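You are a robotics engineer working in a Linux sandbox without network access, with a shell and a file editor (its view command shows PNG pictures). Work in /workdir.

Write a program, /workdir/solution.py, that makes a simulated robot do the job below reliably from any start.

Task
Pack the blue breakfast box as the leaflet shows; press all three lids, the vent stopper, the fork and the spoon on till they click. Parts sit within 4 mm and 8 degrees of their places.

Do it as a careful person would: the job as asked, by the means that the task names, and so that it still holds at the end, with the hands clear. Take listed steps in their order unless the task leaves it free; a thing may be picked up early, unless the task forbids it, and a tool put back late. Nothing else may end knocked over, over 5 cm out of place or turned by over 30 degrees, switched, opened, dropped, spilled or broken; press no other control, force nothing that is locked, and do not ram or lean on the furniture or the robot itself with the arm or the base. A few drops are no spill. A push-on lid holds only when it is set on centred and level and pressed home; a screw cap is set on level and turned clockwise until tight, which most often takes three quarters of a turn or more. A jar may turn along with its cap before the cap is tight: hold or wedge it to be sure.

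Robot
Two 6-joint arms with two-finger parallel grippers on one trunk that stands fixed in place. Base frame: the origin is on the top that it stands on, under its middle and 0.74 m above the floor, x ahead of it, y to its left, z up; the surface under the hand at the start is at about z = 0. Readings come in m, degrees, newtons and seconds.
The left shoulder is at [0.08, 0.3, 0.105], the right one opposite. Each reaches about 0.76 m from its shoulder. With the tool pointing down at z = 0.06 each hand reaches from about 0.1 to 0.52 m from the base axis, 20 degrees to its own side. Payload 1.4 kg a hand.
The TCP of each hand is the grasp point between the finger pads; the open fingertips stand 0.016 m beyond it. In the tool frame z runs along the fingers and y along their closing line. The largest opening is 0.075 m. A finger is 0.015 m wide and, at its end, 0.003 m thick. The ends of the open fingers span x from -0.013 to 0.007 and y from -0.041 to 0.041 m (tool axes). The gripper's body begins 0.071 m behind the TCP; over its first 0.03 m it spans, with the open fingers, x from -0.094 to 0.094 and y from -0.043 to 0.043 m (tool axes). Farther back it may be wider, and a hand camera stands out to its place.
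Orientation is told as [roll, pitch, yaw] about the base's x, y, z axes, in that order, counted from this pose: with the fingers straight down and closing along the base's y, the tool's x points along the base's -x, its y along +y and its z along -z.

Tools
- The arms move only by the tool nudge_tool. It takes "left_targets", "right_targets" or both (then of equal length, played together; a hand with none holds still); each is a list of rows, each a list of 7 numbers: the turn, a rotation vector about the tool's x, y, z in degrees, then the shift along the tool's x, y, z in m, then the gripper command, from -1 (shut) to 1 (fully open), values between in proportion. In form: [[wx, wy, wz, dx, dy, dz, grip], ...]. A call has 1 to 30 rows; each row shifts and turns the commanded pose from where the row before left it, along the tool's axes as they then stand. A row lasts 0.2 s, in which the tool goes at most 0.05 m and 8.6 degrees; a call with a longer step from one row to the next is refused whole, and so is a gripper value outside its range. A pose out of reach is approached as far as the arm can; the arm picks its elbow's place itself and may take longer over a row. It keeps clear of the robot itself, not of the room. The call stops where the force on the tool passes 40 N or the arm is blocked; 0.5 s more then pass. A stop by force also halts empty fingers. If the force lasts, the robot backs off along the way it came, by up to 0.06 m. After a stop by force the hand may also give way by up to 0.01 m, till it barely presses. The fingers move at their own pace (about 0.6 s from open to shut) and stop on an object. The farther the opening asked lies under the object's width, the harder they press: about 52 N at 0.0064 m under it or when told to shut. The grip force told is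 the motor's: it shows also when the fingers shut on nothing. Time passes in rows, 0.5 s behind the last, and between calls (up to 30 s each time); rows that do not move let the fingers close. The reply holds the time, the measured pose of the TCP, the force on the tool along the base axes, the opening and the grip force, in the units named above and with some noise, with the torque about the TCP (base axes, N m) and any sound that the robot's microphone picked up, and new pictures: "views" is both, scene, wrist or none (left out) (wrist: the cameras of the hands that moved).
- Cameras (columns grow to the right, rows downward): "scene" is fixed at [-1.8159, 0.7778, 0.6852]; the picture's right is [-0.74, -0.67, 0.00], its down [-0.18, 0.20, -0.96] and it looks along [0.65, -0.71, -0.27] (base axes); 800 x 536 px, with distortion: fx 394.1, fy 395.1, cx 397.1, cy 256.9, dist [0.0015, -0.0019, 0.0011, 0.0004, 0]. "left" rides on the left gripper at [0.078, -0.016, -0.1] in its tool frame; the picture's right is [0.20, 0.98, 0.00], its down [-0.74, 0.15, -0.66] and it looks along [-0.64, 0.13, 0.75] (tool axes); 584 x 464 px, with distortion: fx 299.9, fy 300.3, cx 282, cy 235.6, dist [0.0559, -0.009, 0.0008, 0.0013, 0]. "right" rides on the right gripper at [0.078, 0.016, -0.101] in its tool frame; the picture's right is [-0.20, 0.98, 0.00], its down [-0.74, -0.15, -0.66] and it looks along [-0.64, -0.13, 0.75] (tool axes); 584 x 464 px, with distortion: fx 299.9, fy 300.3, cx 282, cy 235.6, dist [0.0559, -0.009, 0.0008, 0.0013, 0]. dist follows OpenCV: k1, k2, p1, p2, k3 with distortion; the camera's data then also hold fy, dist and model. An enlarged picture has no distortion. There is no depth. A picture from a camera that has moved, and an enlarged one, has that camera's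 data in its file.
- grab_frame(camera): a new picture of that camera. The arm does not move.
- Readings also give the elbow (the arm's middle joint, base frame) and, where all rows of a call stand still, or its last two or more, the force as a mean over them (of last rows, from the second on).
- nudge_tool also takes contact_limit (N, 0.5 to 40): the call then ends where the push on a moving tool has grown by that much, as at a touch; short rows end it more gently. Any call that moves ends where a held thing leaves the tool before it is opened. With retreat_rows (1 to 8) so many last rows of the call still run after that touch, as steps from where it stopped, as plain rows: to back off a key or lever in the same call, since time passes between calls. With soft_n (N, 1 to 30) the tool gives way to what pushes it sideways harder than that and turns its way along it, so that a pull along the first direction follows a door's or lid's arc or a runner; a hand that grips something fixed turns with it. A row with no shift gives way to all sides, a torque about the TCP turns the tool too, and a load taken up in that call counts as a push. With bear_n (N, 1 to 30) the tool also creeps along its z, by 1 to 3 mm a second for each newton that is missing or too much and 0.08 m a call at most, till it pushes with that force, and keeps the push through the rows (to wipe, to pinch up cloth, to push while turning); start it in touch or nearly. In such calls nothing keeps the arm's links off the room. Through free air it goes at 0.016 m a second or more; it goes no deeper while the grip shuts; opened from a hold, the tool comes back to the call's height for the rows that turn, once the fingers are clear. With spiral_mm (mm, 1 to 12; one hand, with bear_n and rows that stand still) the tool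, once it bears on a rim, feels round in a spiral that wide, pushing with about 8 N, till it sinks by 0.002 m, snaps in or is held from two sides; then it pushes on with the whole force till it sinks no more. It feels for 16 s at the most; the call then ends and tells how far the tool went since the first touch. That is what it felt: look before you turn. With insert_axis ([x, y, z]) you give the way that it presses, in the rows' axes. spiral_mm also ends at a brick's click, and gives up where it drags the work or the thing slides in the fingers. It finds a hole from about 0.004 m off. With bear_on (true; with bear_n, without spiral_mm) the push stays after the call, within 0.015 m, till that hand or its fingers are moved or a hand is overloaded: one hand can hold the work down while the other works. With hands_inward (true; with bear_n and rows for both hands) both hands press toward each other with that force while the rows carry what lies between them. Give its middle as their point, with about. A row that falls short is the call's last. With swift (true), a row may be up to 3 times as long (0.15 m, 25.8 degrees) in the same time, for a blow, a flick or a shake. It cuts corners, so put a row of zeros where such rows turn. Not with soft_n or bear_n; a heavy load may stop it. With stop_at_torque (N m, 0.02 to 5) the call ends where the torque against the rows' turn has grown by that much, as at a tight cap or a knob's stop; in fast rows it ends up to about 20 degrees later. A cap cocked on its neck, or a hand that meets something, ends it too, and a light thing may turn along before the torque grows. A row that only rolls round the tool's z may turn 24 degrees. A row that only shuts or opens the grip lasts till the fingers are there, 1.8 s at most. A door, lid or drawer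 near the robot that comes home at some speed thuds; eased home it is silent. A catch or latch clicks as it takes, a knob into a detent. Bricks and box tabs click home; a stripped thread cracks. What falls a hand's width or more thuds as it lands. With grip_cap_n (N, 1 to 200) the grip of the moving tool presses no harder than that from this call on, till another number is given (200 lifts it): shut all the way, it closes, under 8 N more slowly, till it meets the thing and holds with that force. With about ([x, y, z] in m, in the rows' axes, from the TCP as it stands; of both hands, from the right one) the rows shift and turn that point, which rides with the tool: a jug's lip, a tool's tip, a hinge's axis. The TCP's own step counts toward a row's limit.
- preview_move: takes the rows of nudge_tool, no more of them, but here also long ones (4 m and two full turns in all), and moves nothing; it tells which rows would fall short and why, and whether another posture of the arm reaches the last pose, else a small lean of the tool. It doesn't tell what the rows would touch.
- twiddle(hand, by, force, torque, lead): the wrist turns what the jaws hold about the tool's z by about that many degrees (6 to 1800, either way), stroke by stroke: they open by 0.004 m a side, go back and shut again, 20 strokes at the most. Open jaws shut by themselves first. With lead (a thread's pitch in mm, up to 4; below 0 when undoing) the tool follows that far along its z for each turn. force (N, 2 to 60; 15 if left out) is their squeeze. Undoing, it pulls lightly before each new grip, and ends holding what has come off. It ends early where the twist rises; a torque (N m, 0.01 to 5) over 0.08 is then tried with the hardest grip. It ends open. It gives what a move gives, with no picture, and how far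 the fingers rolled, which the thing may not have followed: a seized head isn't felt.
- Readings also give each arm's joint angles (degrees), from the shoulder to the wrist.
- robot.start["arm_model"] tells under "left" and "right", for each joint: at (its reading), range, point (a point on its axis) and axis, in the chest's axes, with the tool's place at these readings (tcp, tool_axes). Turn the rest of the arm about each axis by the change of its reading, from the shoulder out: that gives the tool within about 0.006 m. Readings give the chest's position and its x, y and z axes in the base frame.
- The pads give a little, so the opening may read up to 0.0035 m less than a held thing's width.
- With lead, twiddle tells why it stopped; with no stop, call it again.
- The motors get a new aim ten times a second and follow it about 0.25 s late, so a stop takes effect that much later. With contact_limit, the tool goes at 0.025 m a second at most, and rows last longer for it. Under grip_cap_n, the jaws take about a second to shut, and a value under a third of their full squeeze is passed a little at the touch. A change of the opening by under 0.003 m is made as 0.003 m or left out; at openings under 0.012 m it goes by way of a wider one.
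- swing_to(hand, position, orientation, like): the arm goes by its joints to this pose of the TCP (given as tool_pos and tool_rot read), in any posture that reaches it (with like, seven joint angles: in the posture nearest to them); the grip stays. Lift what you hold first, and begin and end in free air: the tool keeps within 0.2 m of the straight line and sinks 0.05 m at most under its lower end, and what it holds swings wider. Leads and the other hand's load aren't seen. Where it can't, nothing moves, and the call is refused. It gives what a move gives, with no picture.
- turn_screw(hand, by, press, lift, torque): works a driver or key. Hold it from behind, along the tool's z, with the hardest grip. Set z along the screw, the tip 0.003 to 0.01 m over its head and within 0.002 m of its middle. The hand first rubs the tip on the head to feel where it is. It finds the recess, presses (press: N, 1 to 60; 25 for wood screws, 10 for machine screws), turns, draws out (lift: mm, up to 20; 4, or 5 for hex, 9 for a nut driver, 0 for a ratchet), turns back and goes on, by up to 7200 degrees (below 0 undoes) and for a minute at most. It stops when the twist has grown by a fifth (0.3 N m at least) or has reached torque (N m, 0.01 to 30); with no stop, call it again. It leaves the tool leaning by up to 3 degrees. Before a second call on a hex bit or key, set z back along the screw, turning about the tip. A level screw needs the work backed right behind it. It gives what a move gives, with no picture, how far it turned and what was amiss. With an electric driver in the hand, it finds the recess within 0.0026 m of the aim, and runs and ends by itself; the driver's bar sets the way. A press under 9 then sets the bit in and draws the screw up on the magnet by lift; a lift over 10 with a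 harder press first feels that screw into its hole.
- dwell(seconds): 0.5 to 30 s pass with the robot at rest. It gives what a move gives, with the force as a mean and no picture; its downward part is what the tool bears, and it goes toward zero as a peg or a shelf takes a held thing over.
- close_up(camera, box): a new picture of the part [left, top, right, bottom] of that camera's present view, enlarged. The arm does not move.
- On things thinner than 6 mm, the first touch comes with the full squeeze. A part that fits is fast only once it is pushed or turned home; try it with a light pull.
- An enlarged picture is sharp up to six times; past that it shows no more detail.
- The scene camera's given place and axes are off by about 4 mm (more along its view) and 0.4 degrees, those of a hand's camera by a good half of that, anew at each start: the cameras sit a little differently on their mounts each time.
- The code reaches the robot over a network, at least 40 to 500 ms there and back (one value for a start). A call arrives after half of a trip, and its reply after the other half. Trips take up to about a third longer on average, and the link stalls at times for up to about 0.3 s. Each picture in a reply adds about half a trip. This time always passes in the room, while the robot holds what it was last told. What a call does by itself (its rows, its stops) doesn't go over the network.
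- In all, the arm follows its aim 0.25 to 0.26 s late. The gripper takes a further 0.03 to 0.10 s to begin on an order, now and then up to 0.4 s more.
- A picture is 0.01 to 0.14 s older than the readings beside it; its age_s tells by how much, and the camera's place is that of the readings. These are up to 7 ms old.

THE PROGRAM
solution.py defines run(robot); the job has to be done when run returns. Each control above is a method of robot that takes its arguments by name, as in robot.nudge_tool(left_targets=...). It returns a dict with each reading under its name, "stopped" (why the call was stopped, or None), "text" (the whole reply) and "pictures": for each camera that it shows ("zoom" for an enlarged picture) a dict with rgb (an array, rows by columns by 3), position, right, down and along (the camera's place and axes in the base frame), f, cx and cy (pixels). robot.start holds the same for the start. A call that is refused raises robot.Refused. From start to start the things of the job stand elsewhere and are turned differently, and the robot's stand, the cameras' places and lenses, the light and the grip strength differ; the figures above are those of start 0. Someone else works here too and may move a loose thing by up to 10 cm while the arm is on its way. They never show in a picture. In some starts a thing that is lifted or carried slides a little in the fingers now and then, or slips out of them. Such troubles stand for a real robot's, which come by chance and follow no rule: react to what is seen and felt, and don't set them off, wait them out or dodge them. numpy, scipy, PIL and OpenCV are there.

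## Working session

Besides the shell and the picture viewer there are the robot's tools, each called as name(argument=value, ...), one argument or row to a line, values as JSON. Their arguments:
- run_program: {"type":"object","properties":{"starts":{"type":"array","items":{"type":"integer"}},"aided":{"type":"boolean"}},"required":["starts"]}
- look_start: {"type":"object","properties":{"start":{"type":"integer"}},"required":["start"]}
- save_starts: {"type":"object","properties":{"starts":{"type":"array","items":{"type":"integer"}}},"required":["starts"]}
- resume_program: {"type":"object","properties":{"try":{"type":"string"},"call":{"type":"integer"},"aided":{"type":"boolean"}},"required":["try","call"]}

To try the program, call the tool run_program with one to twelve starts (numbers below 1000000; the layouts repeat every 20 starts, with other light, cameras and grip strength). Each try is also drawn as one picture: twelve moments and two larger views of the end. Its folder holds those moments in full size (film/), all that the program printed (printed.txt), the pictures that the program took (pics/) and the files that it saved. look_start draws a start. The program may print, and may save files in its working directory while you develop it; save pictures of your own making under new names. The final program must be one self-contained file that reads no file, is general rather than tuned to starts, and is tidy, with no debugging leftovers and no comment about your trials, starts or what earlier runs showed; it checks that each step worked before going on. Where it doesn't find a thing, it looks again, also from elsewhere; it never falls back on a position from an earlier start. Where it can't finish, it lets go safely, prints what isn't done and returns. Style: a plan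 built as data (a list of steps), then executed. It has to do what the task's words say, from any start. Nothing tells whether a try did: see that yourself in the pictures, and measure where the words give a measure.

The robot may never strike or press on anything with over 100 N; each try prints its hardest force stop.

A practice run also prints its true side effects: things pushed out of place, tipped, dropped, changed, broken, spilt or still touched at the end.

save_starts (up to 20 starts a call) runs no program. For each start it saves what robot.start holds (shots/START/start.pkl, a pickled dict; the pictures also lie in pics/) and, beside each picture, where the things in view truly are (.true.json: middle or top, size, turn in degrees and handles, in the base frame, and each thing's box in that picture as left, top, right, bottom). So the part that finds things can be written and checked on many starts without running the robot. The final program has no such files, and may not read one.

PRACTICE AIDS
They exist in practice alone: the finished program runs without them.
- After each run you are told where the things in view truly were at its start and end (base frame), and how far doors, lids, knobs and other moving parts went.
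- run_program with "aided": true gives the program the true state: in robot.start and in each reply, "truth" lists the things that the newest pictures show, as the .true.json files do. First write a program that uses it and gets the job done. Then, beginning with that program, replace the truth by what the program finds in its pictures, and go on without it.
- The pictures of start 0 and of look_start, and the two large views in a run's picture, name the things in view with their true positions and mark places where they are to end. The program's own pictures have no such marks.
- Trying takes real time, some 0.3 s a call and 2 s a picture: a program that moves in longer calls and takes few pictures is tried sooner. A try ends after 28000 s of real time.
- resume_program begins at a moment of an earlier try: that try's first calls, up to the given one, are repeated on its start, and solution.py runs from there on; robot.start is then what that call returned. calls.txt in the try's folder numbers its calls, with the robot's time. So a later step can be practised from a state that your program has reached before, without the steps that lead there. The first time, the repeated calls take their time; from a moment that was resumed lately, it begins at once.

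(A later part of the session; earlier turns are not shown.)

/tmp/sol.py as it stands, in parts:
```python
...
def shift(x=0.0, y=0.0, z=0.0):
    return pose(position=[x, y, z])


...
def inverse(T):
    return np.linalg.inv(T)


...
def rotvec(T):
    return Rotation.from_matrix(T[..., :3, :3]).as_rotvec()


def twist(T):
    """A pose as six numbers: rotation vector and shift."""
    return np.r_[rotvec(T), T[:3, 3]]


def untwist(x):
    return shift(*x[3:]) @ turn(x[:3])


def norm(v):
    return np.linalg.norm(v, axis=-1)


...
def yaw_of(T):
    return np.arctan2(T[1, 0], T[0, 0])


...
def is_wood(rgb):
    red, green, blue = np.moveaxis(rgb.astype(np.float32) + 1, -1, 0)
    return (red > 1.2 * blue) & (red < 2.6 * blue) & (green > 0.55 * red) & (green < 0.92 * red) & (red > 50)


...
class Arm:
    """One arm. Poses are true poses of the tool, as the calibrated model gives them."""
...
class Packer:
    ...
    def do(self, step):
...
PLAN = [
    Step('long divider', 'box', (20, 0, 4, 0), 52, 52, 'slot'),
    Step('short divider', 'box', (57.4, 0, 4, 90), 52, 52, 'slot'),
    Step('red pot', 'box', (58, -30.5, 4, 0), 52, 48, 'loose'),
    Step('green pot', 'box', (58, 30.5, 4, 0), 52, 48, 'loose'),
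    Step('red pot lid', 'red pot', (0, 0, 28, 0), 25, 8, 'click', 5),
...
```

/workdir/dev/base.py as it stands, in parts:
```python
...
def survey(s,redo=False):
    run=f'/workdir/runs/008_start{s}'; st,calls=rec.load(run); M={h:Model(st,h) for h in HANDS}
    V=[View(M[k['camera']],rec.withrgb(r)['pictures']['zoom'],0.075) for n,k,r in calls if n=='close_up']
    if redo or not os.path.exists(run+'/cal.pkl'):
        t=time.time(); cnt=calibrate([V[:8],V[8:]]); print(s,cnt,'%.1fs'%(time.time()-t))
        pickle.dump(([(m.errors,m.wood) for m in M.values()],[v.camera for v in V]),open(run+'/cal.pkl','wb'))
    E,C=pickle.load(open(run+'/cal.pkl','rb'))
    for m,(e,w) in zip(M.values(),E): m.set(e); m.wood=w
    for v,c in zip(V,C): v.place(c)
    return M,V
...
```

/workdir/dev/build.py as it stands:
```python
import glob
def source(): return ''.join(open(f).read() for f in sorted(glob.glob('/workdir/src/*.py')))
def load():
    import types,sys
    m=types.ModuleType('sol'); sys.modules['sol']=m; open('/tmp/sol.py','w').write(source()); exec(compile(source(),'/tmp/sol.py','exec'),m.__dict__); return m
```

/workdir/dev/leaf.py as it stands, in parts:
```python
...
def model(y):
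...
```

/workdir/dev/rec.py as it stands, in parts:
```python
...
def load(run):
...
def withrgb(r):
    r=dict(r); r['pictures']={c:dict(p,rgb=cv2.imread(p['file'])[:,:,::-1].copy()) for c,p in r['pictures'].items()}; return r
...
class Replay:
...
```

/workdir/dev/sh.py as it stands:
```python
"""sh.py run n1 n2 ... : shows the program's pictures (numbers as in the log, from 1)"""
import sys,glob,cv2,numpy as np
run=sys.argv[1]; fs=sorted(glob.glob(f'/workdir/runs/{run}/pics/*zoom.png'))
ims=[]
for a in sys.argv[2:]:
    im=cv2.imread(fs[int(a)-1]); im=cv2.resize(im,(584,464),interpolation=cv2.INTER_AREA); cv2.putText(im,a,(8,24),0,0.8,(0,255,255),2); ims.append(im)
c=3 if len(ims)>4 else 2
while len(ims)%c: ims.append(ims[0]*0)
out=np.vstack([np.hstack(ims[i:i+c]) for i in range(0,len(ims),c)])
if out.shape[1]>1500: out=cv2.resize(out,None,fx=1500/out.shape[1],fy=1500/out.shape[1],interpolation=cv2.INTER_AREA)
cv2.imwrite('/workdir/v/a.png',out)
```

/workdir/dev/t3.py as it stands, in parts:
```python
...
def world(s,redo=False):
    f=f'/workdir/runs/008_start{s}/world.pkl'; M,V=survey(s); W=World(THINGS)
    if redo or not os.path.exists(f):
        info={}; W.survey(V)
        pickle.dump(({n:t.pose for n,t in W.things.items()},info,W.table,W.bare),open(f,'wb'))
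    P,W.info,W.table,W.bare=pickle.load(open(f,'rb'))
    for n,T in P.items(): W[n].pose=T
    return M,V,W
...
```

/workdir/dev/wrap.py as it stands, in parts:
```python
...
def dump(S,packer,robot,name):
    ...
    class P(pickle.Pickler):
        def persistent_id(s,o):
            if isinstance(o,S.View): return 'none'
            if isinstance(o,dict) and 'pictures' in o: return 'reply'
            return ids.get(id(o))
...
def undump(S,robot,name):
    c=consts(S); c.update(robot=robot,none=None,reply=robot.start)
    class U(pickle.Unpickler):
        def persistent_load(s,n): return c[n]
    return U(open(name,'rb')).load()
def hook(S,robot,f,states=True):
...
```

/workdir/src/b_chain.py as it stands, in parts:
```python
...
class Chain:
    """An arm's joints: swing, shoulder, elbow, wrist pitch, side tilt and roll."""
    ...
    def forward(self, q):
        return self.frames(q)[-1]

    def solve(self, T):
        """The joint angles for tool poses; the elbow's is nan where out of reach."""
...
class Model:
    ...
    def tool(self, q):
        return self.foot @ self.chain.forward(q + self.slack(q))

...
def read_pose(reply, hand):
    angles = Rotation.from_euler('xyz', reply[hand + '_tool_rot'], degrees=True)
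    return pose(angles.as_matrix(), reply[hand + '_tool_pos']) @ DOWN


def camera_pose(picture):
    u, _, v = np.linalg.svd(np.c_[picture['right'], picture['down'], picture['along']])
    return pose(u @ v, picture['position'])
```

```bash
cd /workdir; ./lg 011_start0 67 82 260; ./lg 011_start0 113 121 200; echo; ./lg 011_start2 34 600 | grep '^#' | grep -v -E 'sight|held|press [0-9]|by feel' | head -75
```

```text
 .67 r n17 [290.9 -99.8 115.4] F [-4 -4 -2] w2.2 g52 
#68/24 held short divider [0 0.1 0 0.3 -0.1 0] m0.94 s89
#68/24 sight box [0 0 -0.1 -2 0.9 0] m1.00 s216
#68/24 at est(58.8 -0.2 93.2 0.2) true(59.5 -0.8 93 0 t1)
 .69 r n2 [289.4 -99.9 109 ] F [2 2 1] w2.2 g51 
#70/25 held short divider [0 0.1 0 0 0 0] m0.93 s89
#70/25 sight box [0 0 0.1 -0.7 0.9 0.3] m1.00 s208
#70/25 at est(60.1 -1.1 86.5 0) true(60.6 -1.6 87 0 t0)
 .71 r n1 cont=15 [288.7 -99.7 103.8] F [2 2 1] w2.2 g52 
 .72 r n11 cont=15 [288.6 -98.8 98.2] F [-2 -3 -1] w2.2 g52 row 4 (right hand): changed by as much as was asked; the commanded pos 
 .73 r n2 [288.3 -98.2 94.8] F [2 2 6] w2.2 g52 
 .74 r n10 cont=15 [287.3 -100.5 94.4] F [-2 -3 -0] w2.2 g52 row 3 (right hand): changed by as much as was asked; the commanded pos 
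 .75 r n2 [288.4 -99.8 93.3] F [2 6 16] w2.2 g51 
#75/25 down 44 [-0.2 0.1 0 8.3 -0.1 -43.2]
#76/26 held short divider [0 -0.1 0 -0.1 0 0] m0.92 s75
#76/26 sight box [0.1 0 -0.2 1.3 -2.7 -1.6] m1.00 s198
#76/26 at est(57.4 -3.7 72.5 0.2) true(57.9 -4 73 0 t0)
 .77 r n2 bear=8 spir=4 [282.3 -92.3 48.7] F [-2 -3 -0] w2.2 g52 row 2 (right hand): it sank and bears again, or is held from two sides {'the right tool went since the first touch': [0044, 0.0077, 0452]}
#77/26 sought 1.51 [0 2.3 -0.6 -8.2 7.3 -2.9]
 .78 r n2 [282.4 -92.2 48.7] F [-3 -2 1] w2.2 g52 
 .79 r n1 [282.4 -91.3 47.8] F [-1 -0 1] w12 g0 
 .80 r n6 [283.1 -89.5 107.2] F [-1 -2 -1] w12 g0 
 .81 r n5 [263.6 -53.2 117.6] F [0 2 0] w75 g0 
#82/27 sight box [-0.2 0 0 -1.3 4.6 1.4] m1.00 s456
#82/27 by feel [2.3 -0.1 0.5 7.4 -6.8 1.2]
#82/27 sight short divider [0 0 0.4 -1 -0.4 0.1] m0.98 s125
#82/27 seated [0 0 0.4 8.4 -6.3 0.1] est(51.1 -8.4 26.9 0.4) true(56.4 -8.2 27 0 t0)
#82/27 STEP red pot t133
#82/27 carry red pot left 3.17 False 20
Traceback (most recent call last):
 File "/workdir/dev/wrap.py", line 64, in run
 S.run(robot)
 ~~~~~^^^^^^^
 File "/tmp/sol.py", line 1492, in run
 if not packer.do(step):
 ~~~~~~~~~^^^^^^
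 File "/workdir/dev/wrap.py", line 54, in saved
 return do(packer,step)
 File "/tmp/sol.py", line 1433, in do
 self.put(carry, step)
 ~~~~~~~~^^^^^^^^^^^^^
 File "/tmp/sol.py", line 1364, in put
 look()
 ~~~~^^
 File "/tmp/sol.py", line 1349, in look
 seen = self.sight(base, self.watch(arm) if watched else view)
 File "/tmp/sol.py", line 1250, in sight
 tilted = lean_of(thing.pose) > 2 * DEG and not thing.parent
 ^^^^^^^^^^
AttributeError: 'NoneType' object has no attribute 'pose'
#113/35 found [79.4 135.3 -0.1]
#113/35 setback the green pot was not where expected
#113/35 carry green pot right 2.09 False 10
 .114 l n19 [168.4 455.9 206.8] F [-0 -2 -2] w75 g0 
 .115 r n28 [71.4 146.9 108.6] F [1 1 2] w75 g0 {'right hand out of reach, approached as far as the arm can': 'row 28 (row 28: the arm would meet the other arm; short by 0.004 m and 0 degrees)'}
#116/36 sight green pot [0.1 0 0 3.6 0.5 -0.3] m0.99 s157
 .117 r n5 [71.2 146.8 106.7] F [0 4 1] w51 g0 {'right hand out of reach, approached as far as the arm can': 'row 1 (row 1: the arm would meet the other arm; short by 0.009 m and 1 degrees)'}
#118/37 sight green pot [0 0 -0.1 -0.1 0.5 0.2] m0.99 s157
 .119 r n9 cont=15 [71.2 146.8 106.7] F [1 4 1] w51 g0 {'right hand out of reach, approached as far as the arm can': 'row 1 (row 1: the arm would meet the other arm; short by 0.006 m and 1 degrees)'}
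#119/37 down 59.8 [0.1 0.2 0.5 -12.9 -1.9 -58.5]
 .120 r n4 [71.5 147.3 108.1] F [0 -1 -1] w51 g0 {'right hand out of reach, approached as far as the arm can': 'row 1 (row 1: the arm would meet the other arm; short by 0.025 m and 0 degrees)'}
 .121 r n4 [71.5 147.4 108.2] F [-1 -1 -0] w51 g0 {'right hand out of reach, approached as far as the arm can': 'row 1 (row 1: the arm would meet the other arm; short by 0.01 m and 0 degrees)'}
#121/37 setback the fingers did not get round the green pot
#121/37 carry green pot right 2.05 False 10.1
Traceback (most recent call last):
 File "/workdir/dev/wrap.py", line 64, in run
 S.run(robot)
 ~~~~~^^^^^^^
 File "/tmp/sol.py", line 1492, in run
 if not packer.do(step):
 ~~~~~~~~~^^^^^^
 File "/workdir/dev/wrap.py", line 54, in saved
 return do(packer,step)
 File "/tmp/sol.py", line 1433, in do
 self.put(carry, step)
 ~~~~~~~~^^^^^^^^^^^^^
 File "/tmp/sol.py", line 1364, in put
 look()
 ~~~~^^
 File "/tmp/sol.py", line 1349, in look
 seen = self.sight(base, self.watch(arm) if watched else view)
 File "/tmp/sol.py", line 1250, in sight
 tilted = lean_of(thing.pose) > 2 * DEG and not thing.parent
 ^^^^^^^^^^
AttributeError: 'NoneType' object has no attribute 'pose'

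#34/16 STEP long divider t31
#34/16 carry long divider left 2.38 False 10
#41/18 down 0.329 [-0.1 -0.1 0.1 -0.2 -0.4 -0.3]
#46/19 at est(21.1 -1.4 96.4 -0.1) true(21.5 -2 96 0 t0)
#48/20 at est(21.8 -0.3 86 0) true(22.3 -0.9 85 0 t0)
#50/20 down 0.952 [0.1 0 0 -0.3 0.3 -0.9]
#55/21 seated [0 0 0 -0.3 0 0] est(21.7 0 26.8 0) true(22.2 0.1 27 0 t0)
#55/21 STEP short divider t112
#55/21 carry short divider right 1.93 False 10
#63/23 down -0.306 [0 0.1 0 0.3 -0.1 0.4]
#68/24 at est(61.2 0.7 91.3 0.2) true(62.6 -0.3 93 0 t1)
#70/25 at est(59 -1.3 87.1 -0.4) true(60 -2.7 88 -1 t0)
#73/25 down 49.5 [0.1 0.2 -0.1 9 0 -48.7]
#74/26 at est(59 -2.4 77.6 0.4) true(60.9 -2.5 79 0 t0)
#75/26 sought 45.2 [-0.3 -1.6 -0.2 2.7 4.3 -45.3]
#76/26 setback the short divider does not go in
#78/27 at est(51.6 -5.4 93.4 -0.9) true(53.1 -5.6 95 -1 t0)
#80/28 at est(58.7 -2.8 86.4 -0.1) true(60.8 -2.6 88 0 t0)
#82/28 down 1.31 [0.1 0.2 0.1 0 -2.2 -1.3]
#87/29 seated [0 0 0 -0.1 0.2 0] est(57.6 0.1 26.8 0.1) true(57.6 -1 27 0 t0)
#87/29 STEP red pot t118
#87/29 carry red pot left 3.18 False 20
#95/31 down -1 [-0.4 -0.1 0.4 0.6 -0.1 0.8]
#100/32 at est(56.7 -32.8 89.3 0) true(56.9 -36.3 91 0 t1)
#102/33 at est(58.2 -31.7 76.9 0) true(58.6 -34.1 78 0 t0)
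#104/33 down 0.687 [-0.2 0.2 0.1 -0.5 0 -4.8]
#105/34 at est(56.8 -29.6 27.1 0) true(57.5 -33.2 29 0 t0)
#107/34 down 1.5 [0.1 -0.3 -0.1 -0.8 -0.4 -1.3]
#112/35 seated [0 0 0 2.5 -1.7 -0.3] est(60.9 -31.4 21.6 0) true(61.3 -31.8 22 0 t0)
#112/35 STEP green pot t219
#112/35 carry green pot right 3.18 False 20
#119/37 down 0.241 [0.3 0.3 -0.3 0.7 -0.1 -0.5]
#124/38 at est(61.4 25.2 87.6 0) true(61.6 23.7 87 0 t1)
#126/39 at est(57.3 30.9 77.7 0) true(57.9 29.3 78 0 t0)
#128/39 down 1.05 [-0.3 -0.1 -0.1 -1 0.5 -5]
#129/40 at est(58.8 31.5 26 0) true(59 28.4 27 0 t0)
#131/40 down 0.0444 [-0.1 -0.1 -0.1 -0.1 0.3 0]
#137/41 seated [0 0 0 -2.1 -0.2 -0.1] est(57.2 28.6 21.8 0) true(57 28.2 22 0 t0)
#137/41 STEP red pot lid t257
#137/41 carry red pot lid left 4.97 False 10
#144/43 down -0.651 [-0.3 0 -0.1 -0.8 0 0.8]
#149/44 at est(60.9 -30.1 83.1 0) true(61.1 -29.8 82 0 t1)
#151/45 at est(59 -31 49.4 0) true(59.2 -31 49 0 t0)
#153/45 down 1.74 [0 0 -0.2 0.7 -0.6 -1.9]
#158/45 pressed True [0.1 -0.3 -0.2 1.8 -0.3 -0.7]
#162/46 seated [0 0 0 -2.9 1.8 0.7] est(57.5 -31.3 37.5 0) true(57.7 -32.1 37 0 t0)
#162/46 STEP green pot lid t298
#162/46 carry green pot lid left 3.32 True 0.00117
#168/48 down -0.342 [0 0 -0.2 -1 -0.3 0.3]
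#178/50 down -0.241 [0.4 -0.1 -0.2 -0.2 0.2 0.2]
#181/50 carry green pot lid right 0.974 False 0
#189/52 down 0.0515 [0 0.2 0.1 -1.1 -1 -0.1]
#194/53 at est(60.5 26.3 77.5 0) true(61.6 26.6 76 0 t0)
#196/54 at est(58.2 27.3 54.7 0) true(59.4 28.4 52 0 t1)
#198/54 down 3.02 [-0.2 0.5 -0.1 2.1 0.5 -3]
#203/54 pressed True [-0.4 0.1 -0.4 2.9 0.5 -1.9]
#207/55 seated [0 0 0 0.2 1.1 0.8] est(56.7 27.6 37.9 0) true(57.5 27.2 37 0 t0)
#207/55 STEP first sandwich t344
#207/55 carry first sandwich left 3.21 False 0.00273
#214/57 down 0.427 [0 0.2 -0.1 0.3 -0.4 -0.4]
#219/58 at est(-36 -25.8 86 0.1) true(-36.7 -24 86 0 t1)
#221/59 at est(-38 -26.1 78.4 0) true(-38.7 -24.2 78 0 t1)
#223/59 down 0.22 [0 0.2 0.1 0 -0.2 -4.2]
#224/60 at est(-37.1 -27 25.5 -0.1) true(-37.6 -25.1 25 0 t1)
#226/60 down 0.0964 [-0.2 0.2 0 0.1 -0.1 -0.1]
#231/61 STEP second sandwich t416
#231/61 carry second sandwich right 3.07 False 0.00181
#239/63 down 0.0217 [0 0.1 0.1 -1.4 -0.3 0]
#243/63 setback the second sandwich is not in the hand
#243/63 carry second sandwich right 3.08 False 0.429
#245/64 find second sandwich
#248/65 found [184.5 5.5 8.2]
#248/65 setback the second sandwich was not where expected
#248/65 carry second sandwich right 3.23 False 7.41
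#255/67 down 1.1 [0.1 0.1 -0.2 -0.5 1.1 -1.1]
```

```bash
cd /workdir; cat > dev/rp.py <<'EOF'
"""Replays a run from one of its saved states."""
from base import *
import wrap as W_
def replay(run,state,stop,out=sys.stdout):
    run='/workdir/runs/'+run; robot=rec.Replay(run,stop); robot.n=state; robot.npic=sum(1 for c in robot.calls[:state] if isinstance(c[2],dict) and c[2].get('pictures'))
    robot.start=robot.calls[state-1][2]
    W_.hook(S,robot,out,False); packer,i=W_.undump(S,robot,f'{run}/state_{state}.pkl')
    return robot,packer,i
def go(packer,i):
    try:
        for step in PLAN[i:]: packer.do(step)
    except rec.End as e: print('end',e)
EOF
cat > dev/x.py <<'EOF'
from rp import *
robot,P,i=replay('011_start0',55,76,open('/dev/null','w'))
send=S.Arm.send
def s2(arm,path,**o):
    r=send(arm,path,**o)
    if arm.held:
        B=inverse(P.world['box'].pose); m=shift(*arm.held.kind.shape.middle)
        print(robot.n,'meas',(B@arm.tool@arm.in_hand@m)[:3,3]*1000,'aim',(B@arm.model.tool(arm.model.chain.solve(path[-1]))@arm.in_hand@m)[:3,3]*1000,'dq',np.degrees(arm.model.chain.solve(path[-1])-arm.q))
    return r
S.Arm.send=s2
lk=S.Arm.look
def l2(arm):
    v=lk(arm); print(robot.n,'pic dq',np.degrees(v.q-arm.q)); return v
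S.Arm.look=l2
go(P,i)
EOF
./py x.py; ./lg 011_start2 226 243 160
```

```text
 .226 l n1 cont=15 [303.9 -5 46 ] F [2 -4 -0] w38.4 g3 
#226/60 down 0.0964 [-0.2 0.2 0 0.1 -0.1 -0.1]
 .227 l n2 [303.4 -4.6 46 ] F [1 -3 -0] w38.4 g2 
 .228 l n1 [304.2 -5.3 47.5] F [-0 1 1] w42.6 g2 
 .229 l n6 [305 -3.6 109.2] F [-3 4 -3] w42.3 g0 
 .230 l n8 [271.8 -36.5 109.6] F [1 -4 1] w75 g0 
#231/61 sight box [0 0 0.1 0.3 1 0.3] m1.00 s369
#231/61 by feel [0.1 0 0.1 -0.5 -0.6 0.1]
#231/61 sight first sandwich [0 0 -0.6 -0.3 -0.8 -0.3] m0.12 s268
#231/61 STEP second sandwich t416
#231/61 carry second sandwich right 3.07 False 0.00181
 .233 l n25 [169.6 454.4 205.3] F [0 0 0] w75 g0 
 .234 r n24 [166.6 7.7 98.3] F [-1 -4 -0] w75 g0 
#235/62 sight second sandwich [0 -0.1 -0.2 0.7 3.1 0.9] m0.74 s262
 .236 r n5 [166.1 10.6 62.2] F [2 4 0] w52.9 g0 
#237/63 sight second sandwich [0.1 -0.1 0.1 -1 0.7 0.2] m0.73 s256
 .238 r n2 cont=15 [164.6 10.2 56 ] F [0 0 1] w52.9 g0 
 .239 r n3 cont=15 [166.8 10.7 41.7] F [-2 -0 1] w52.9 g0 
#239/63 down 0.0217 [0 0.1 0.1 -1.4 -0.3 0]
 .240 r n1 grip=4 [167.3 10.4 41.7] F [0 2 2] w36.7 g4 
 .241 r n1 [167.3 10.3 41.7] F [1 2 0] w37 g5 
 .242 r n1 [167 10.5 41.4] F [-1 -0 1] w41.4 g3 
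 .243 r n6 [169.1 9.7 99.7] F [-2 -3 -1] w41.2 g2 
#243/63 setback the second sandwich is not in the hand
#243/63 carry second sandwich right 3.08 False 0.429Traceback (most recent call last):
  File "/workdir/dev/x.py", line 15, in <module>
    go(P,i)
    ~~^^^^^
  File "/workdir/dev/rp.py", line 11, in go
    for step in PLAN[i:]: packer.do(step)
                          ~~~~~~~~~^^^^^^
  File "/workdir/dev/wrap.py", line 52, in saved
    note('STEP',step.part,'t%.0f'%packer.arms[0].reply['t'])
                                  ~~~~~~~~~~~~~~~~~~~~^^^^^
KeyError: 't'
```

```bash
cd /workdir; sed -i "s/note('STEP',step.part,'t%.0f'%packer.arms\[0\].reply\['t'\])/note('STEP',step.part)/" dev/wrap.py; sed -i "s/    robot.start=robot.calls\[state-1\]\[2\]/    robot.start=next(c[2] for c in robot.calls[:state][::-1] if c[0]=='nudge_tool')/" dev/rp.py; ./py x.py;  ./py sh.py 011_start2 59 60 61 63
```

```text
59 pic dq [-0.  -1.1  1.9 -0.8  0.1  0.1]
61 pic dq [ 0.1 -1.   1.8 -0.7  0.2  0.1]
66 meas [-166.4  -70.2   92.8] aim [-167.2  -70.6   93.6] dq [ 0.   0.5 -1.1  0.7 -0.1  0.1]
67 meas [56.3 -0.7 93.3] aim [57.3  0.1 93.8] dq [-0.2 -0.  -0.1  0.1 -0.  -0.3]
68 pic dq [ 0.1 -0.5  0.8 -0.2  0.1  0.2]
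69 meas [57.5  0.3 86.8] aim [57.3  0.1 86.8] dq [-0.1 -0.1  0.1 -0.1 -0.2  0.1]
70 pic dq [ 0.2 -0.5  0.8 -0.2  0.1  0.2]
71 meas [58.1  0.3 81.3] aim [57.3  0.1 81.8] dq [ 0.2  0.3 -0.4  0.3  0.1 -0.1]
72 meas [57.3  0.3 75.7] aim [57.4 -0.  26.8] dq [ -0.1   2.    8.6 -10.4  -0.3  -0.1]
73 meas [56.7 -0.2 72.3] aim [57.4  0.1 69.7] dq [-0.1 -0.2  0.8 -0.8  0.1 -0.1]
74 meas [59.2 -0.8 71.9] aim [57.4 -0.  26.8] dq [-0.   2.   7.6 -9.8 -0.3 -0.1]
75 meas [58.3  0.  70.8] aim [57.4  0.  65.9] dq [ 0.1  0.1  0.9 -1.2  0.1  0.1]
76 pic dq [ 0.2 -0.4  0.6 -0.   0.1  0.2]
end 
```

View /workdir/v/a.png

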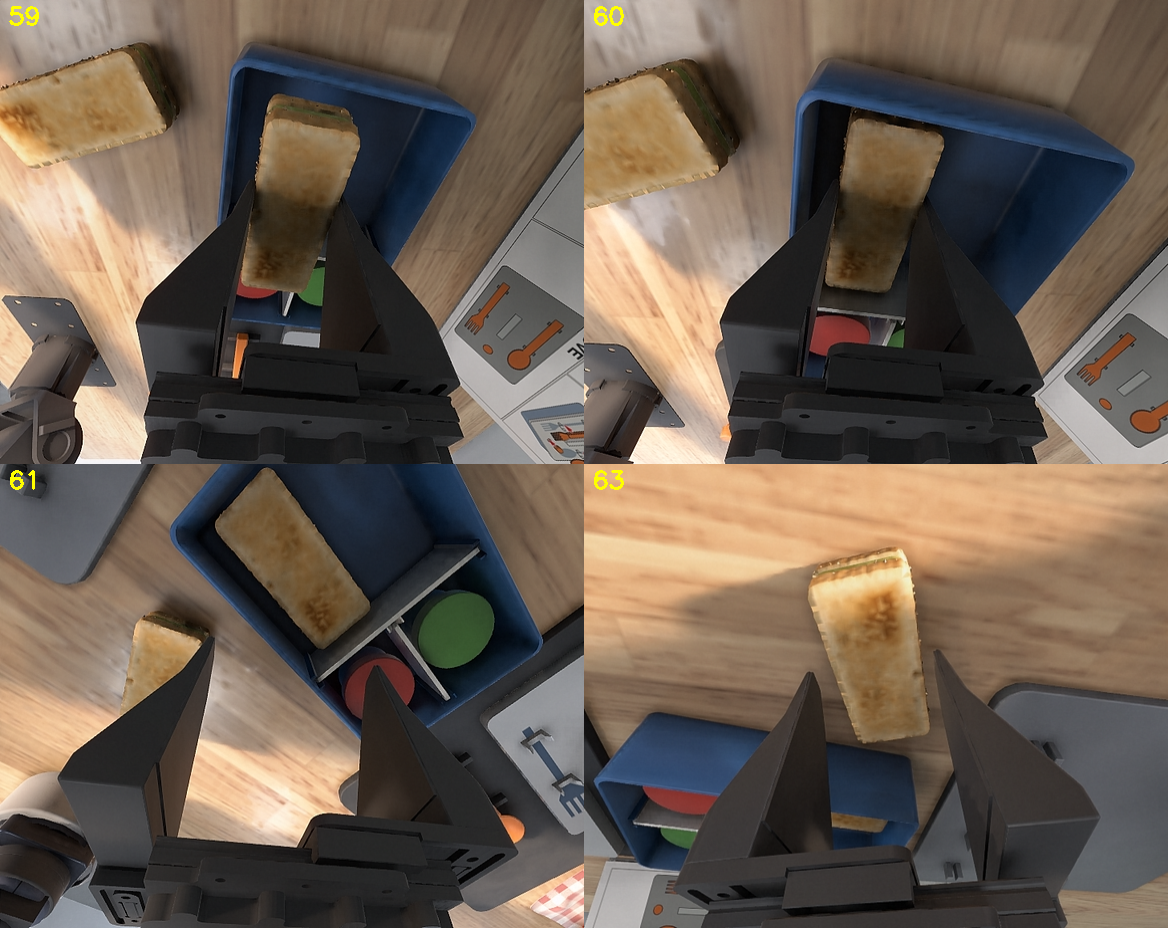

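```bash
cd /workdir; cat > dev/x.py <<'EOF'
from base import *
for run in ('011_start0','011_start2','011_start8','010_start13'):
    st,calls=rec.load('/workdir/runs/'+run); last=None; D={h:[] for h in HANDS}
    for n,k,r in calls:
        if n=='nudge_tool': last=r
        if n=='close_up':
            h=k['camera']; told=inverse(read_pose(st,h))@camera_pose(st['pictures'][h])
            D[h].append(twist(inverse(read_pose(last,h))@camera_pose(r['pictures']['zoom'])@inverse(told))/U6); keys=list(r.keys())
    for h in HANDS: print(run,h,np.median(D[h],0),np.std(D[h],0))
print(keys); print(st['left_tool_pos'],st['left_tool_rot'],{k:v for k,v in st['pictures']['left'].items()}); print(r.get('text'))
EOF
./py x.py
```

```text
011_start0 left [ 0.05  0.05 -0.03  0.02  0.02  0.18] [0.06 0.05 0.04 0.47 0.55 0.29]
011_start0 right [ 0.    0.04  0.05  0.88  1.83 -0.5 ] [0.04 0.07 0.04 0.98 1.18 0.68]
011_start2 left [-0.03 -0.07 -0.02 -0.05  0.12 -0.09] [0.07 0.08 0.06 0.32 0.41 0.3 ]
011_start2 right [-0.12 -0.05 -0.02  0.44  1.93  0.13] [0.08 0.08 0.06 0.68 0.89 0.4 ]
011_start8 left [-0.05 -0.04  0.01 -0.3   0.28 -0.16] [0.09 0.14 0.06 0.43 0.35 0.43]
011_start8 right [-0.02 -0.18 -0.04 -1.39  0.01 -0.8 ] [0.1  0.06 0.06 0.79 1.35 0.42]
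010_start13 left [ 0.01 -0.05  0.02  0.26  0.01 -0.04] [0.04 0.06 0.04 0.34 0.29 0.22]
010_start13 right [-0.01  0.02 -0.    1.96 -0.96  0.26] [0.08 0.06 0.09 0.79 1.41 0.38]
['stopped', 'text', '1.03 times; it has an f, cx and cy of its own', 'pictures']
[0.3996, 0.2984, 0.1176] [-0.1, -0.4, 0.1] {'position': array([0.32, 0.28, 0.22]), 'right': array([-0.21,  0.98, -0.  ]), 'down': array([0.73, 0.16, 0.66]), 'along': array([ 0.65,  0.13, -0.75]), 'f': 299.9, 'cx': 282.0, 'cy': 235.6, 'fy': 300.3, 'dist': array([ 0.06, -0.01,  0.  ,  0.  ,  0.  ]), 'model': 'radial', 'age_s': 0.029}
1.03 times; it has an f, cx and cy of its own
```

```bash
cd /workdir; cat > dev/x.py <<'EOF'
from base import *
for run in ('011_start0','011_start2','010_start13'):
    st,calls=rec.load('/workdir/runs/'+run); last=None; D={h:[] for h in HANDS}
    for i,(n,k,r) in enumerate(calls):
        if n=='nudge_tool': last=r
        if n=='close_up':
            h=k['camera']; told=inverse(read_pose(st,h))@camera_pose(st['pictures'][h])
            A=camera_pose(r['pictures']['zoom'])@inverse(told); B=read_pose(last,h)
            nxt=next((c[2] for c in calls[i:] if c[0]=='nudge_tool' and h+'_targets' not in c[1]),None)
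            D[h].append(np.r_[(A-B)[:3,3]*1000,B[:3,3]*1000,np.degrees(yaw_of(B))])
    for h in HANDS: 
        D[h]=np.array(D[h]); print(run,h,np.median(D[h],0)[:3],np.std(D[h],0)[:3])
    if run=='011_start0': print(D['right'][:22].round(1)); print(D['left'][:12].round(1))
    print({h:(inverse(read_pose(st,h))@camera_pose(st['pictures'][h]))[:3,3]*1000 for h in HANDS})
EOF
./py x.py
```

```text
011_start0 left [ 0.24 -0.13  0.01] [0.5  0.42 0.28]
011_start0 right [-1.11 -1.33  0.36] [1.05 1.27 0.42]
[[  -2.1   -1.7   -0.4  395.1 -474.9  189.7  -90.9]
 [  -2.1   -1.5   -0.4  194.3 -451.4  197.1 -103.1]
 [  -2.2   -2.3   -0.3  273.  -331.2  165.3  -65.7]
 [  -0.9   -2.8   -1.   209.8 -180.2  225.2  -23.3]
 [   1.2   -1.4    0.4  149.4 -109.8  227.8  126.9]
 [   1.    -1.3    0.4  352.4  -83.9  276.7  112.3]
 [   0.9   -2.8    0.7  369.7 -281.2  290.4   86.5]
 [  -1.3   -3.4    0.7  134.  -498.6  233.7   -5.7]
 [  -0.4   -3.2    0.2  251.6  143.   124.8    1.6]
 [  -1.1   -3.7   -0.3  254.6  141.7   85.6    1.5]
 [  -2.1   -1.3   -0.   290.9  -99.8  115.4  -95.6]
 [  -2.4   -1.4   -0.   289.4  -99.9  109.   -95.6]
 [  -2.6   -1.4   -0.   288.4  -99.8   93.3  -95.6]
 [  -2.6   -2.1   -0.2  263.6  -53.2  117.6  -58.2]
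 [  -3.    -1.1   -0.1  126.5  162.9  108.1  -93.9]
 [  -1.1   -0.3    0.5   71.4  146.9  108.6 -161.9]
 [  -0.8    0.2    0.7   71.2  146.8  106.7 -161.8]
 [  -1.    -0.     0.4   71.5  147.4  108.2 -161.9]
 [  -1.    -0.     0.4   71.5  147.4  108.3 -161.9]
 [  -1.1    0.2    0.4   71.2  147.5  108.7 -161.8]
 [  -1.1    0.2    0.4   71.2  147.6  108.8 -161.8]
 [  -1.1    0.3    0.4   71.2  147.6  108.9 -161.8]]
[[   0.5    0.     0.5  395.5  475.   189.3   91.1]
 [   0.7    0.2    0.4  194.4  452.1  197.1  103.2]
 [   0.9   -0.5    0.   271.8  330.7  166.2   65.3]
 [   1.1   -1.1    0.6  210.2  178.2  223.6   23. ]
 [   0.1   -0.9    0.3  150.9  111.7  227.7 -126.8]
 [   0.3   -1.3    0.2  351.4   84.1  275.9 -111.8]
 [   0.3   -1.1    0.1  369.9  281.   290.7  -86.8]
 [   1.1   -0.5   -0.   137.2  499.7  234.7    5.5]
 [   0.4   -0.1    0.2  380.8  128.8  121.9 -179.2]
 [   0.2   -0.2    0.2  382.1  130.8   83.7 -179.8]
 [   0.3   -0.     0.3  278.7  -62.1  123.8  173.1]
 [   0.2    0.2   -0.4  279.3  -61.3  116.6  173.2]]
{'left': array([  78.08,  -16.68, -101.08]), 'right': array([  78.65,   14.51, -100.64])}
011_start2 left [ 0.07 -0.3   0.18] [0.28 0.32 0.28]
011_start2 right [-1.79 -0.59 -0.14] [1.04 0.77 0.33]
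{'left': array([  78.15,  -16.42, -100.88]), 'right': array([  78.6 ,   14.91, -100.86])}
010_start13 left [0.01 0.2  0.09] [0.32 0.36 0.23]
010_start13 right [1.71 0.27 1.12] [0.85 1.12 0.26]
{'left': array([  77.72,  -16.04, -101.12]), 'right': array([  76.43,   16.42, -100.54])}
```

```bash
cd /workdir; ./lg 011_start2 104 112 160; cat > dev/x.py <<'EOF'
from base import *
import glob
for run,n,pts in (('011_start2',61,[(300,110),(260,60),(330,140)]),('011_start2',60,[(310,180),(300,250),(320,140)]),('010_start13',55,None)):
    st,calls=rec.load('/workdir/runs/'+run); pics=[r for nm,k,r in calls if nm=='close_up']
    rgb=rec.withrgb(pics[n-1])['pictures']['zoom']['rgb']; print(rgb.shape)
    allw=np.vstack([rec.withrgb(r)['pictures']['zoom']['rgb'][::4,::4].reshape(-1,3) for r in pics[:8]]); wood=np.median(allw[is_wood(allw)],0)
    if pts:
      for x,y in pts:
        c=rgb[y-3:y+4,x-3:x+4].mean((0,1)); r,g,b=np.log((c+4)/(wood+4)); print(c,'red %.2f yellow %.2f light %.2f'%(r-g,g-b,g))
EOF
./py x.py
```

```text
 .104 l n10 cont=15 [285.7 -104.6 52.1] F [0 2 -1] w40.3 g7 
#104/33 down 0.687 [-0.2 0.2 0.1 -0.5 0 -4.8]
#105/34 held red pot [0 -0.4 0 -0.2 0.1 0.2] m0.99 s42
#105/34 sight box [0.1 0 -0.1 -1.5 -1 0.2] m0.83 s354
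#105/34 at est(56.8 -29.6 27.1 0) true(57.5 -33.2 29 0 t0)
 .106 l n1 cont=15 [285.1 -105 48.5] F [3 -5 1] w40.3 g6 
 .107 l n1 cont=15 [285.2 -106.2 49.1] F [-1 4 -1] w40.3 g6 
#107/34 down 1.5 [0.1 -0.3 -0.1 -0.8 -0.4 -1.3]
 .108 l n2 [286 -107.6 50.6] F [0 2 -1] w40.3 g6 
 .109 l n1 [286.2 -107.5 50.6] F [1 1 0] w44.5 g0 
 .110 l n6 [287.9 -108.3 114.5] F [4 -4 2] w44.5 g0 
 .111 l n11 [302.5 -73.4 115.2] F [3 -3 1] w75 g0 
#112/35 sight box [0 0 0 -0.5 0.6 -0.8] m1.00 s338
#112/35 by feel [0.3 -0.4 0 2.3 1 3]
#112/35 sight red pot [0 0 0 -2.6 -0.6 -0.3] m1.00 s133
#112/35 seated [0 0 0 2.5 -1.7 -0.3] est(60.9 -31.4 21.6 0) true(61.3 -31.8 22 0 t0)
#112/35 STEP green pot t219
#112/35 carry green pot right 3.18 False 20
(462, 584, 3)
[118.31  90.47  54.82] red 0.08 yellow 0.25 light -0.18
[116.53  90.63  56.61] red 0.06 yellow 0.22 light -0.18
[104.    74.02  38.96] red 0.15 yellow 0.37 light -0.37
(462, 584, 3)
[107.08  81.61  49.67] red 0.08 yellow 0.24 light -0.28
[61.61 46.57 26.04] red 0.08 yellow 0.29 light -0.80
[130.24 108.43  80.73] red -0.00 yellow 0.06 light -0.01
(462, 584, 3)
```

```bash
cd /workdir; cat > dev/k2.py <<'EOF'
from base import *
def jac(ch,q):
    T=ch.forward(q); J=[]
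    for i in range(6):
        d=np.zeros(6); d[i]=1e-5; U=ch.forward(q+d); J.append(np.r_[rotvec(U@inverse(T)),U[:3,3]-T[:3,3]]/1e-5)
    return np.array(J).T
st,calls=rec.load('/workdir/runs/011_start2'); h='left'; ch=Chain(st,h)
cum=read_pose(st,h); prev=cum
for n,(name,k,r) in enumerate(calls[:113],1):
    if name!='nudge_tool' or h+'_targets' not in k: continue
    D=np.eye(4)
    for row in k[h+'_targets']: D=D@untwist(np.r_[np.radians(row[:3]),row[3:6]])
    cum=cum@D; T=read_pose(r,h); q=ch.solve(T); tau=jac(ch,q).T@np.r_[r[h+'_torque'],r[h+'_ft_force']]
    if n>35 and (n<56 or n>88): print(n,len(k[h+'_targets']),'cum',((cum-T)[:3,3]*1000).round(1),'sync',((prev@D-T)[:3,3]*1000).round(1),'dq',np.degrees(ch.solve(prev@D)-q).round(1),'tau/K',np.degrees(-tau/Chain.STIFFNESS).round(1))
    prev=T
    if r['stopped']: cum=T; print('stop')
EOF
./py k2.py
```

```text
36 27 cum [0.2 0.8 0.6] sync [-0.3  0.2 -0.4] dq [-0.1  0.2 -0.1  0.2 -0.2 -0. ] tau/K [ 0.1 -0.1 -0.3 -3.1 -0.2 -0.1]
38 5 cum [ 0.3 -0.5  0.1] sync [ 0.  -1.5 -0.5] dq [-0.2 -0.1  0.3 -0.4  0.  -0.1] tau/K [-0.   0.  -0.  -0.7  0.  -0. ]
40 2 cum [ 0.8 -1.   0.3] sync [ 0.4 -0.5  0.2] dq [ 0.   0.1 -0.2  0.1  0.1 -0.1] tau/K [-0.   0.   0.1  1.1  0.1  0. ]
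41 4 cum [ 0.7 -0.5  0. ] sync [-0.2  0.4 -0.3] dq [0.1 0.  0.1 0.  0.1 0. ] tau/K [ 0.   0.   0.  -0.1 -0.2  0.1]
42 1 cum [ 0.5 -0.8  0.4] sync [-0.2 -0.3  0.4] dq [-0.1 -0.1  0.1 -0.  -0.1 -0.1] tau/K [-0.  -0.  -0.1 -0.9  0.4 -0.3]
43 1 cum [ 0.5 -0.8  0.4] sync [ 0. -0.  0.] dq [-0.  0. -0.  0. -0. -0.] tau/K [ 0.   0.  -0.1 -1.5 -0.2 -0.1]
44 6 cum [0.8 0.5 0.9] sync [0.6 1.3 0.5] dq [ 0.2  0.1 -0.3  0.3 -0.1  0.1] tau/K [-0.1 -0.1 -0.3 -2.3  0.4 -0.3]
45 9 cum [ 1.4 -1.3 -1.2] sync [ 0.1 -1.5 -1.4] dq [-0.1  0.4 -0.4  0.  -0.  -0.2] tau/K [ 0.  -0.1 -0.3 -3.2  0.1 -0.5]
47 2 cum [ 2.1 -0.8 -0.1] sync [0.7 0.4 1.1] dq [ 0.1 -0.1 -0.1  0.1  0.   0. ] tau/K [-0.  -0.1 -0.3 -2.8  0.2 -0.4]
49 1 cum [ 1.4 -0.5 -0.2] sync [-0.8  0.3 -0.1] dq [-0.1 -0.2  0.4 -0.1 -0.1 -0. ] tau/K [ 0.1  0.   0.1  1.  -0.5  0.2]
50 12 cum [ 1.4 -0.6 -1.1] sync [-0.2 -0.2 -0.9] dq [-0.1  0.1  0.1 -0.1 -0.1 -0. ] tau/K [ 0.1  0.1  0.2  0.9 -0.3  0.3]
51 2 cum [ 1.8 -0.2 -0.3] sync [0.4 0.4 0.8] dq [ 0.1  0.  -0.2  0.2 -0.   0. ] tau/K [ 0.   0.   0.1  0.7 -0.   0.1]
52 1 cum [ 1.4 -0.3 -0.7] sync [-0.4 -0.1 -0.4] dq [-0.1 -0.   0.1 -0.1  0.   0.2] tau/K [ 0.  -0.  -0.1 -1.1 -0.1 -0.2]
53 6 cum [ 2.2 -0.2 -0.4] sync [1.  0.3 0.3] dq [ 0.2  0.2 -0.4  0.3  0.1 -0.1] tau/K [ 0.1 -0.1 -0.3 -3.1 -0.2 -0.4]
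54 11 cum [ 1.2 -0.1  1. ] sync [-0.9 -0.   1.2] dq [ 0.  -0.4  0.5 -0.3  0.4  0.1] tau/K [-0.1  0.1  0.2  2.5 -0.3  0.3]
90 17 cum [-0.4  1.3 -2.4] sync [ 0.8  1.8 -1.1] dq [ 0.3  0.1  0.2 -0.3 -0.3 -0.1] tau/K [-0.   0.   0.1  0.3 -0.   0.1]
92 6 cum [-0.1  0.3 -2.8] sync [ 0.3 -1.2 -0.4] dq [-0.2  0.2 -0.1 -0.1  0.1 -0. ] tau/K [ 0.   0.   0.1  0.5 -0.1  0. ]
94 2 cum [-0.9 -0.7 -2.9] sync [-0.8 -1.  -0.1] dq [-0.2 -0.1  0.1  0.1  0.1  0. ] tau/K [-0.   0.   0.  -0.   0.1 -0. ]
95 4 cum [-0.9 -0.3 -1.9] sync [0.  0.3 1. ] dq [ 0.2 -0.6  0.1 -0.   0.1 -0. ] tau/K [-0.   0.   0.  -0.2  0.2 -0.1]
96 1 cum [-0.8  0.2 -1.7] sync [0.1 0.5 0.2] dq [-0.1  0.1 -0.1  0.1 -0.3 -0.1] tau/K [0.  0.  0.1 1.  0.  0.1]
97 1 cum [-0.7  0.1 -1.7] sync [ 0.1 -0.1  0. ] dq [-0.  0. -0. -0. -0. -0.] tau/K [ 0.   0.   0.   0.5 -0.   0.1]
98 6 cum [-1.3 -0.3 -0.5] sync [-0.3 -0.3  1.2] dq [ 0.  -0.1 -0.2  0.2  0.1  0.3] tau/K [-0.  -0.  -0.   0.4  0.1  0.1]
99 15 cum [-1.4 -1.6 -1. ] sync [ 1.6 -1.1 -0.6] dq [ 0.1  0.4 -0.5 -0.   0.1  0.1] tau/K [-0.  -0.2 -0.4 -4.8  0.2 -0.7]
101 3 cum [-1.3 -1.8 -0.1] sync [ 0.1 -0.2  0.9] dq [ 0.  -0.2  0.1 -0.1  0.  -0.2] tau/K [0.  0.1 0.4 4.8 0.  0.7]
103 1 cum [-1.7 -0.9 -0.9] sync [-0.4  1.  -0.8] dq [-0.   0.1 -0.1  0.3 -0.1  0. ] tau/K [-0.1 -0.1 -0.4 -4.9  0.3 -0.7]
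104 10 cum [-0.5 -1.  -1.6] sync [ 1.1 -0.2 -0.7] dq [ 0.1 -0.2  0.5 -0.7 -0.   0.1] tau/K [-0.1 -0.1 -0.1 -1.   0.2 -0.2]
106 1 cum [-0.7 -1.8 -0.5] sync [-0.2 -0.8  1.1] dq [-0.   0.3 -0.8  0.7  0.1  0. ] tau/K [0.  0.1 0.3 3.1 0.1 0.4]
107 1 cum [-0.9 -1.4 -1.9] sync [-0.3  0.4 -1.5] dq [ 0.1  0.2 -0.1  0.1  0.2  0.1] tau/K [-0.1 -0.1 -0.2 -2.3  0.3 -0.4]
108 2 cum [-1.5 -0.4 -2. ] sync [-0.5  1.  -0. ] dq [-0.1 -0.4  0.7 -0.3 -0.2 -0.1] tau/K [-0.1 -0.1 -0.1 -0.8  0.4 -0.2]
109 1 cum [-1.7 -0.5 -2. ] sync [-0.2 -0.1  0. ] dq [-0.  0. -0.  0. -0. -0.] tau/K [-0.1  0.  -0.  -0.4  0.3 -0.1]
110 6 cum [-1.8 -0.  -2.3] sync [-0.   0.6 -0.4] dq [ 0.  -0.   0.1  0.   0.   0.1] tau/K [-0.1  0.1  0.3  3.3  0.5  0.4]
111 11 cum [-1.3 -0.7 -1.7] sync [ 0.4 -0.7  0.5] dq [ 0.1 -0.3  0.5 -0.6  0.4 -0.4] tau/K [-0.1  0.   0.2  2.4  0.   0.4]
113 21 cum [-0.7 -1.9 -1.2] sync [ 3.2 -1.1  3.5] dq [-1.2  0.1 -0.9  0.4 -0.4 -0.6] tau/K [ 0.   0.   0.1  1.5 -0.6  0.2]
```

```bash
cd /workdir; cat > dev/k3.py <<'EOF'
from base import *
out={}
for run in ('011_start2','011_start0','010_start13','010_start2','009_start13','009_start2'):
  st,calls=rec.load('/workdir/runs/'+run)
  for h in HANDS:
    prev=read_pose(st,h); seq=[]
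    for name,k,r in calls:
        if name!='nudge_tool' or h+'_targets' not in k: continue
        D=np.eye(4)
        for row in k[h+'_targets']: D=D@untwist(np.r_[np.radians(row[:3]),row[3:6]])
        T=read_pose(r,h); small=norm(D[:3,3])<0.07 and norm(rotvec(D))<0.05
        bad=r['stopped'] or 'out of reach' in r['text'] or abs(r[h+'_ft_force'][2])>6 or not small or 'bear_n' in k
        seq.append(None if bad else ((prev@D-T)[:2,3]*1000,norm(D[:3,3])*1000)); prev=T
    for L in range(1,8):
        for i in range(len(seq)-L):
            w=seq[i:i+L]
            if all(x is not None for x in w) and w[0][1]>3 and w[-1][1]>3: out.setdefault((h,L),[]).append((sum(x[0] for x in w),sum(x[0]**2 for x in w)))
for k,v in sorted(out.items()): v=np.array(v); print(k,len(v),'rms of sum %.2f  if independent %.2f'%(np.sqrt((v[:,0]**2).mean()),np.sqrt(v[:,1].mean())))
EOF
./py k3.py
```

```text
('left', 1) 188 rms of sum 0.75  if independent 0.75
('left', 2) 69 rms of sum 0.81  if independent 0.85
('left', 3) 53 rms of sum 1.05  if independent 1.17
('left', 4) 37 rms of sum 0.85  if independent 1.07
('left', 5) 34 rms of sum 0.82  if independent 1.19
('left', 6) 38 rms of sum 1.05  if independent 1.40
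('left', 7) 4 rms of sum 0.81  if independent 1.40
('right', 1) 97 rms of sum 1.01  if independent 1.01
('right', 2) 46 rms of sum 1.45  if independent 1.36
('right', 3) 23 rms of sum 1.61  if independent 1.62
('right', 4) 16 rms of sum 1.04  if independent 1.91
('right', 5) 15 rms of sum 0.82  if independent 1.41
('right', 6) 17 rms of sum 0.95  if independent 1.46
('right', 7) 7 rms of sum 0.52  if independent 1.36
```

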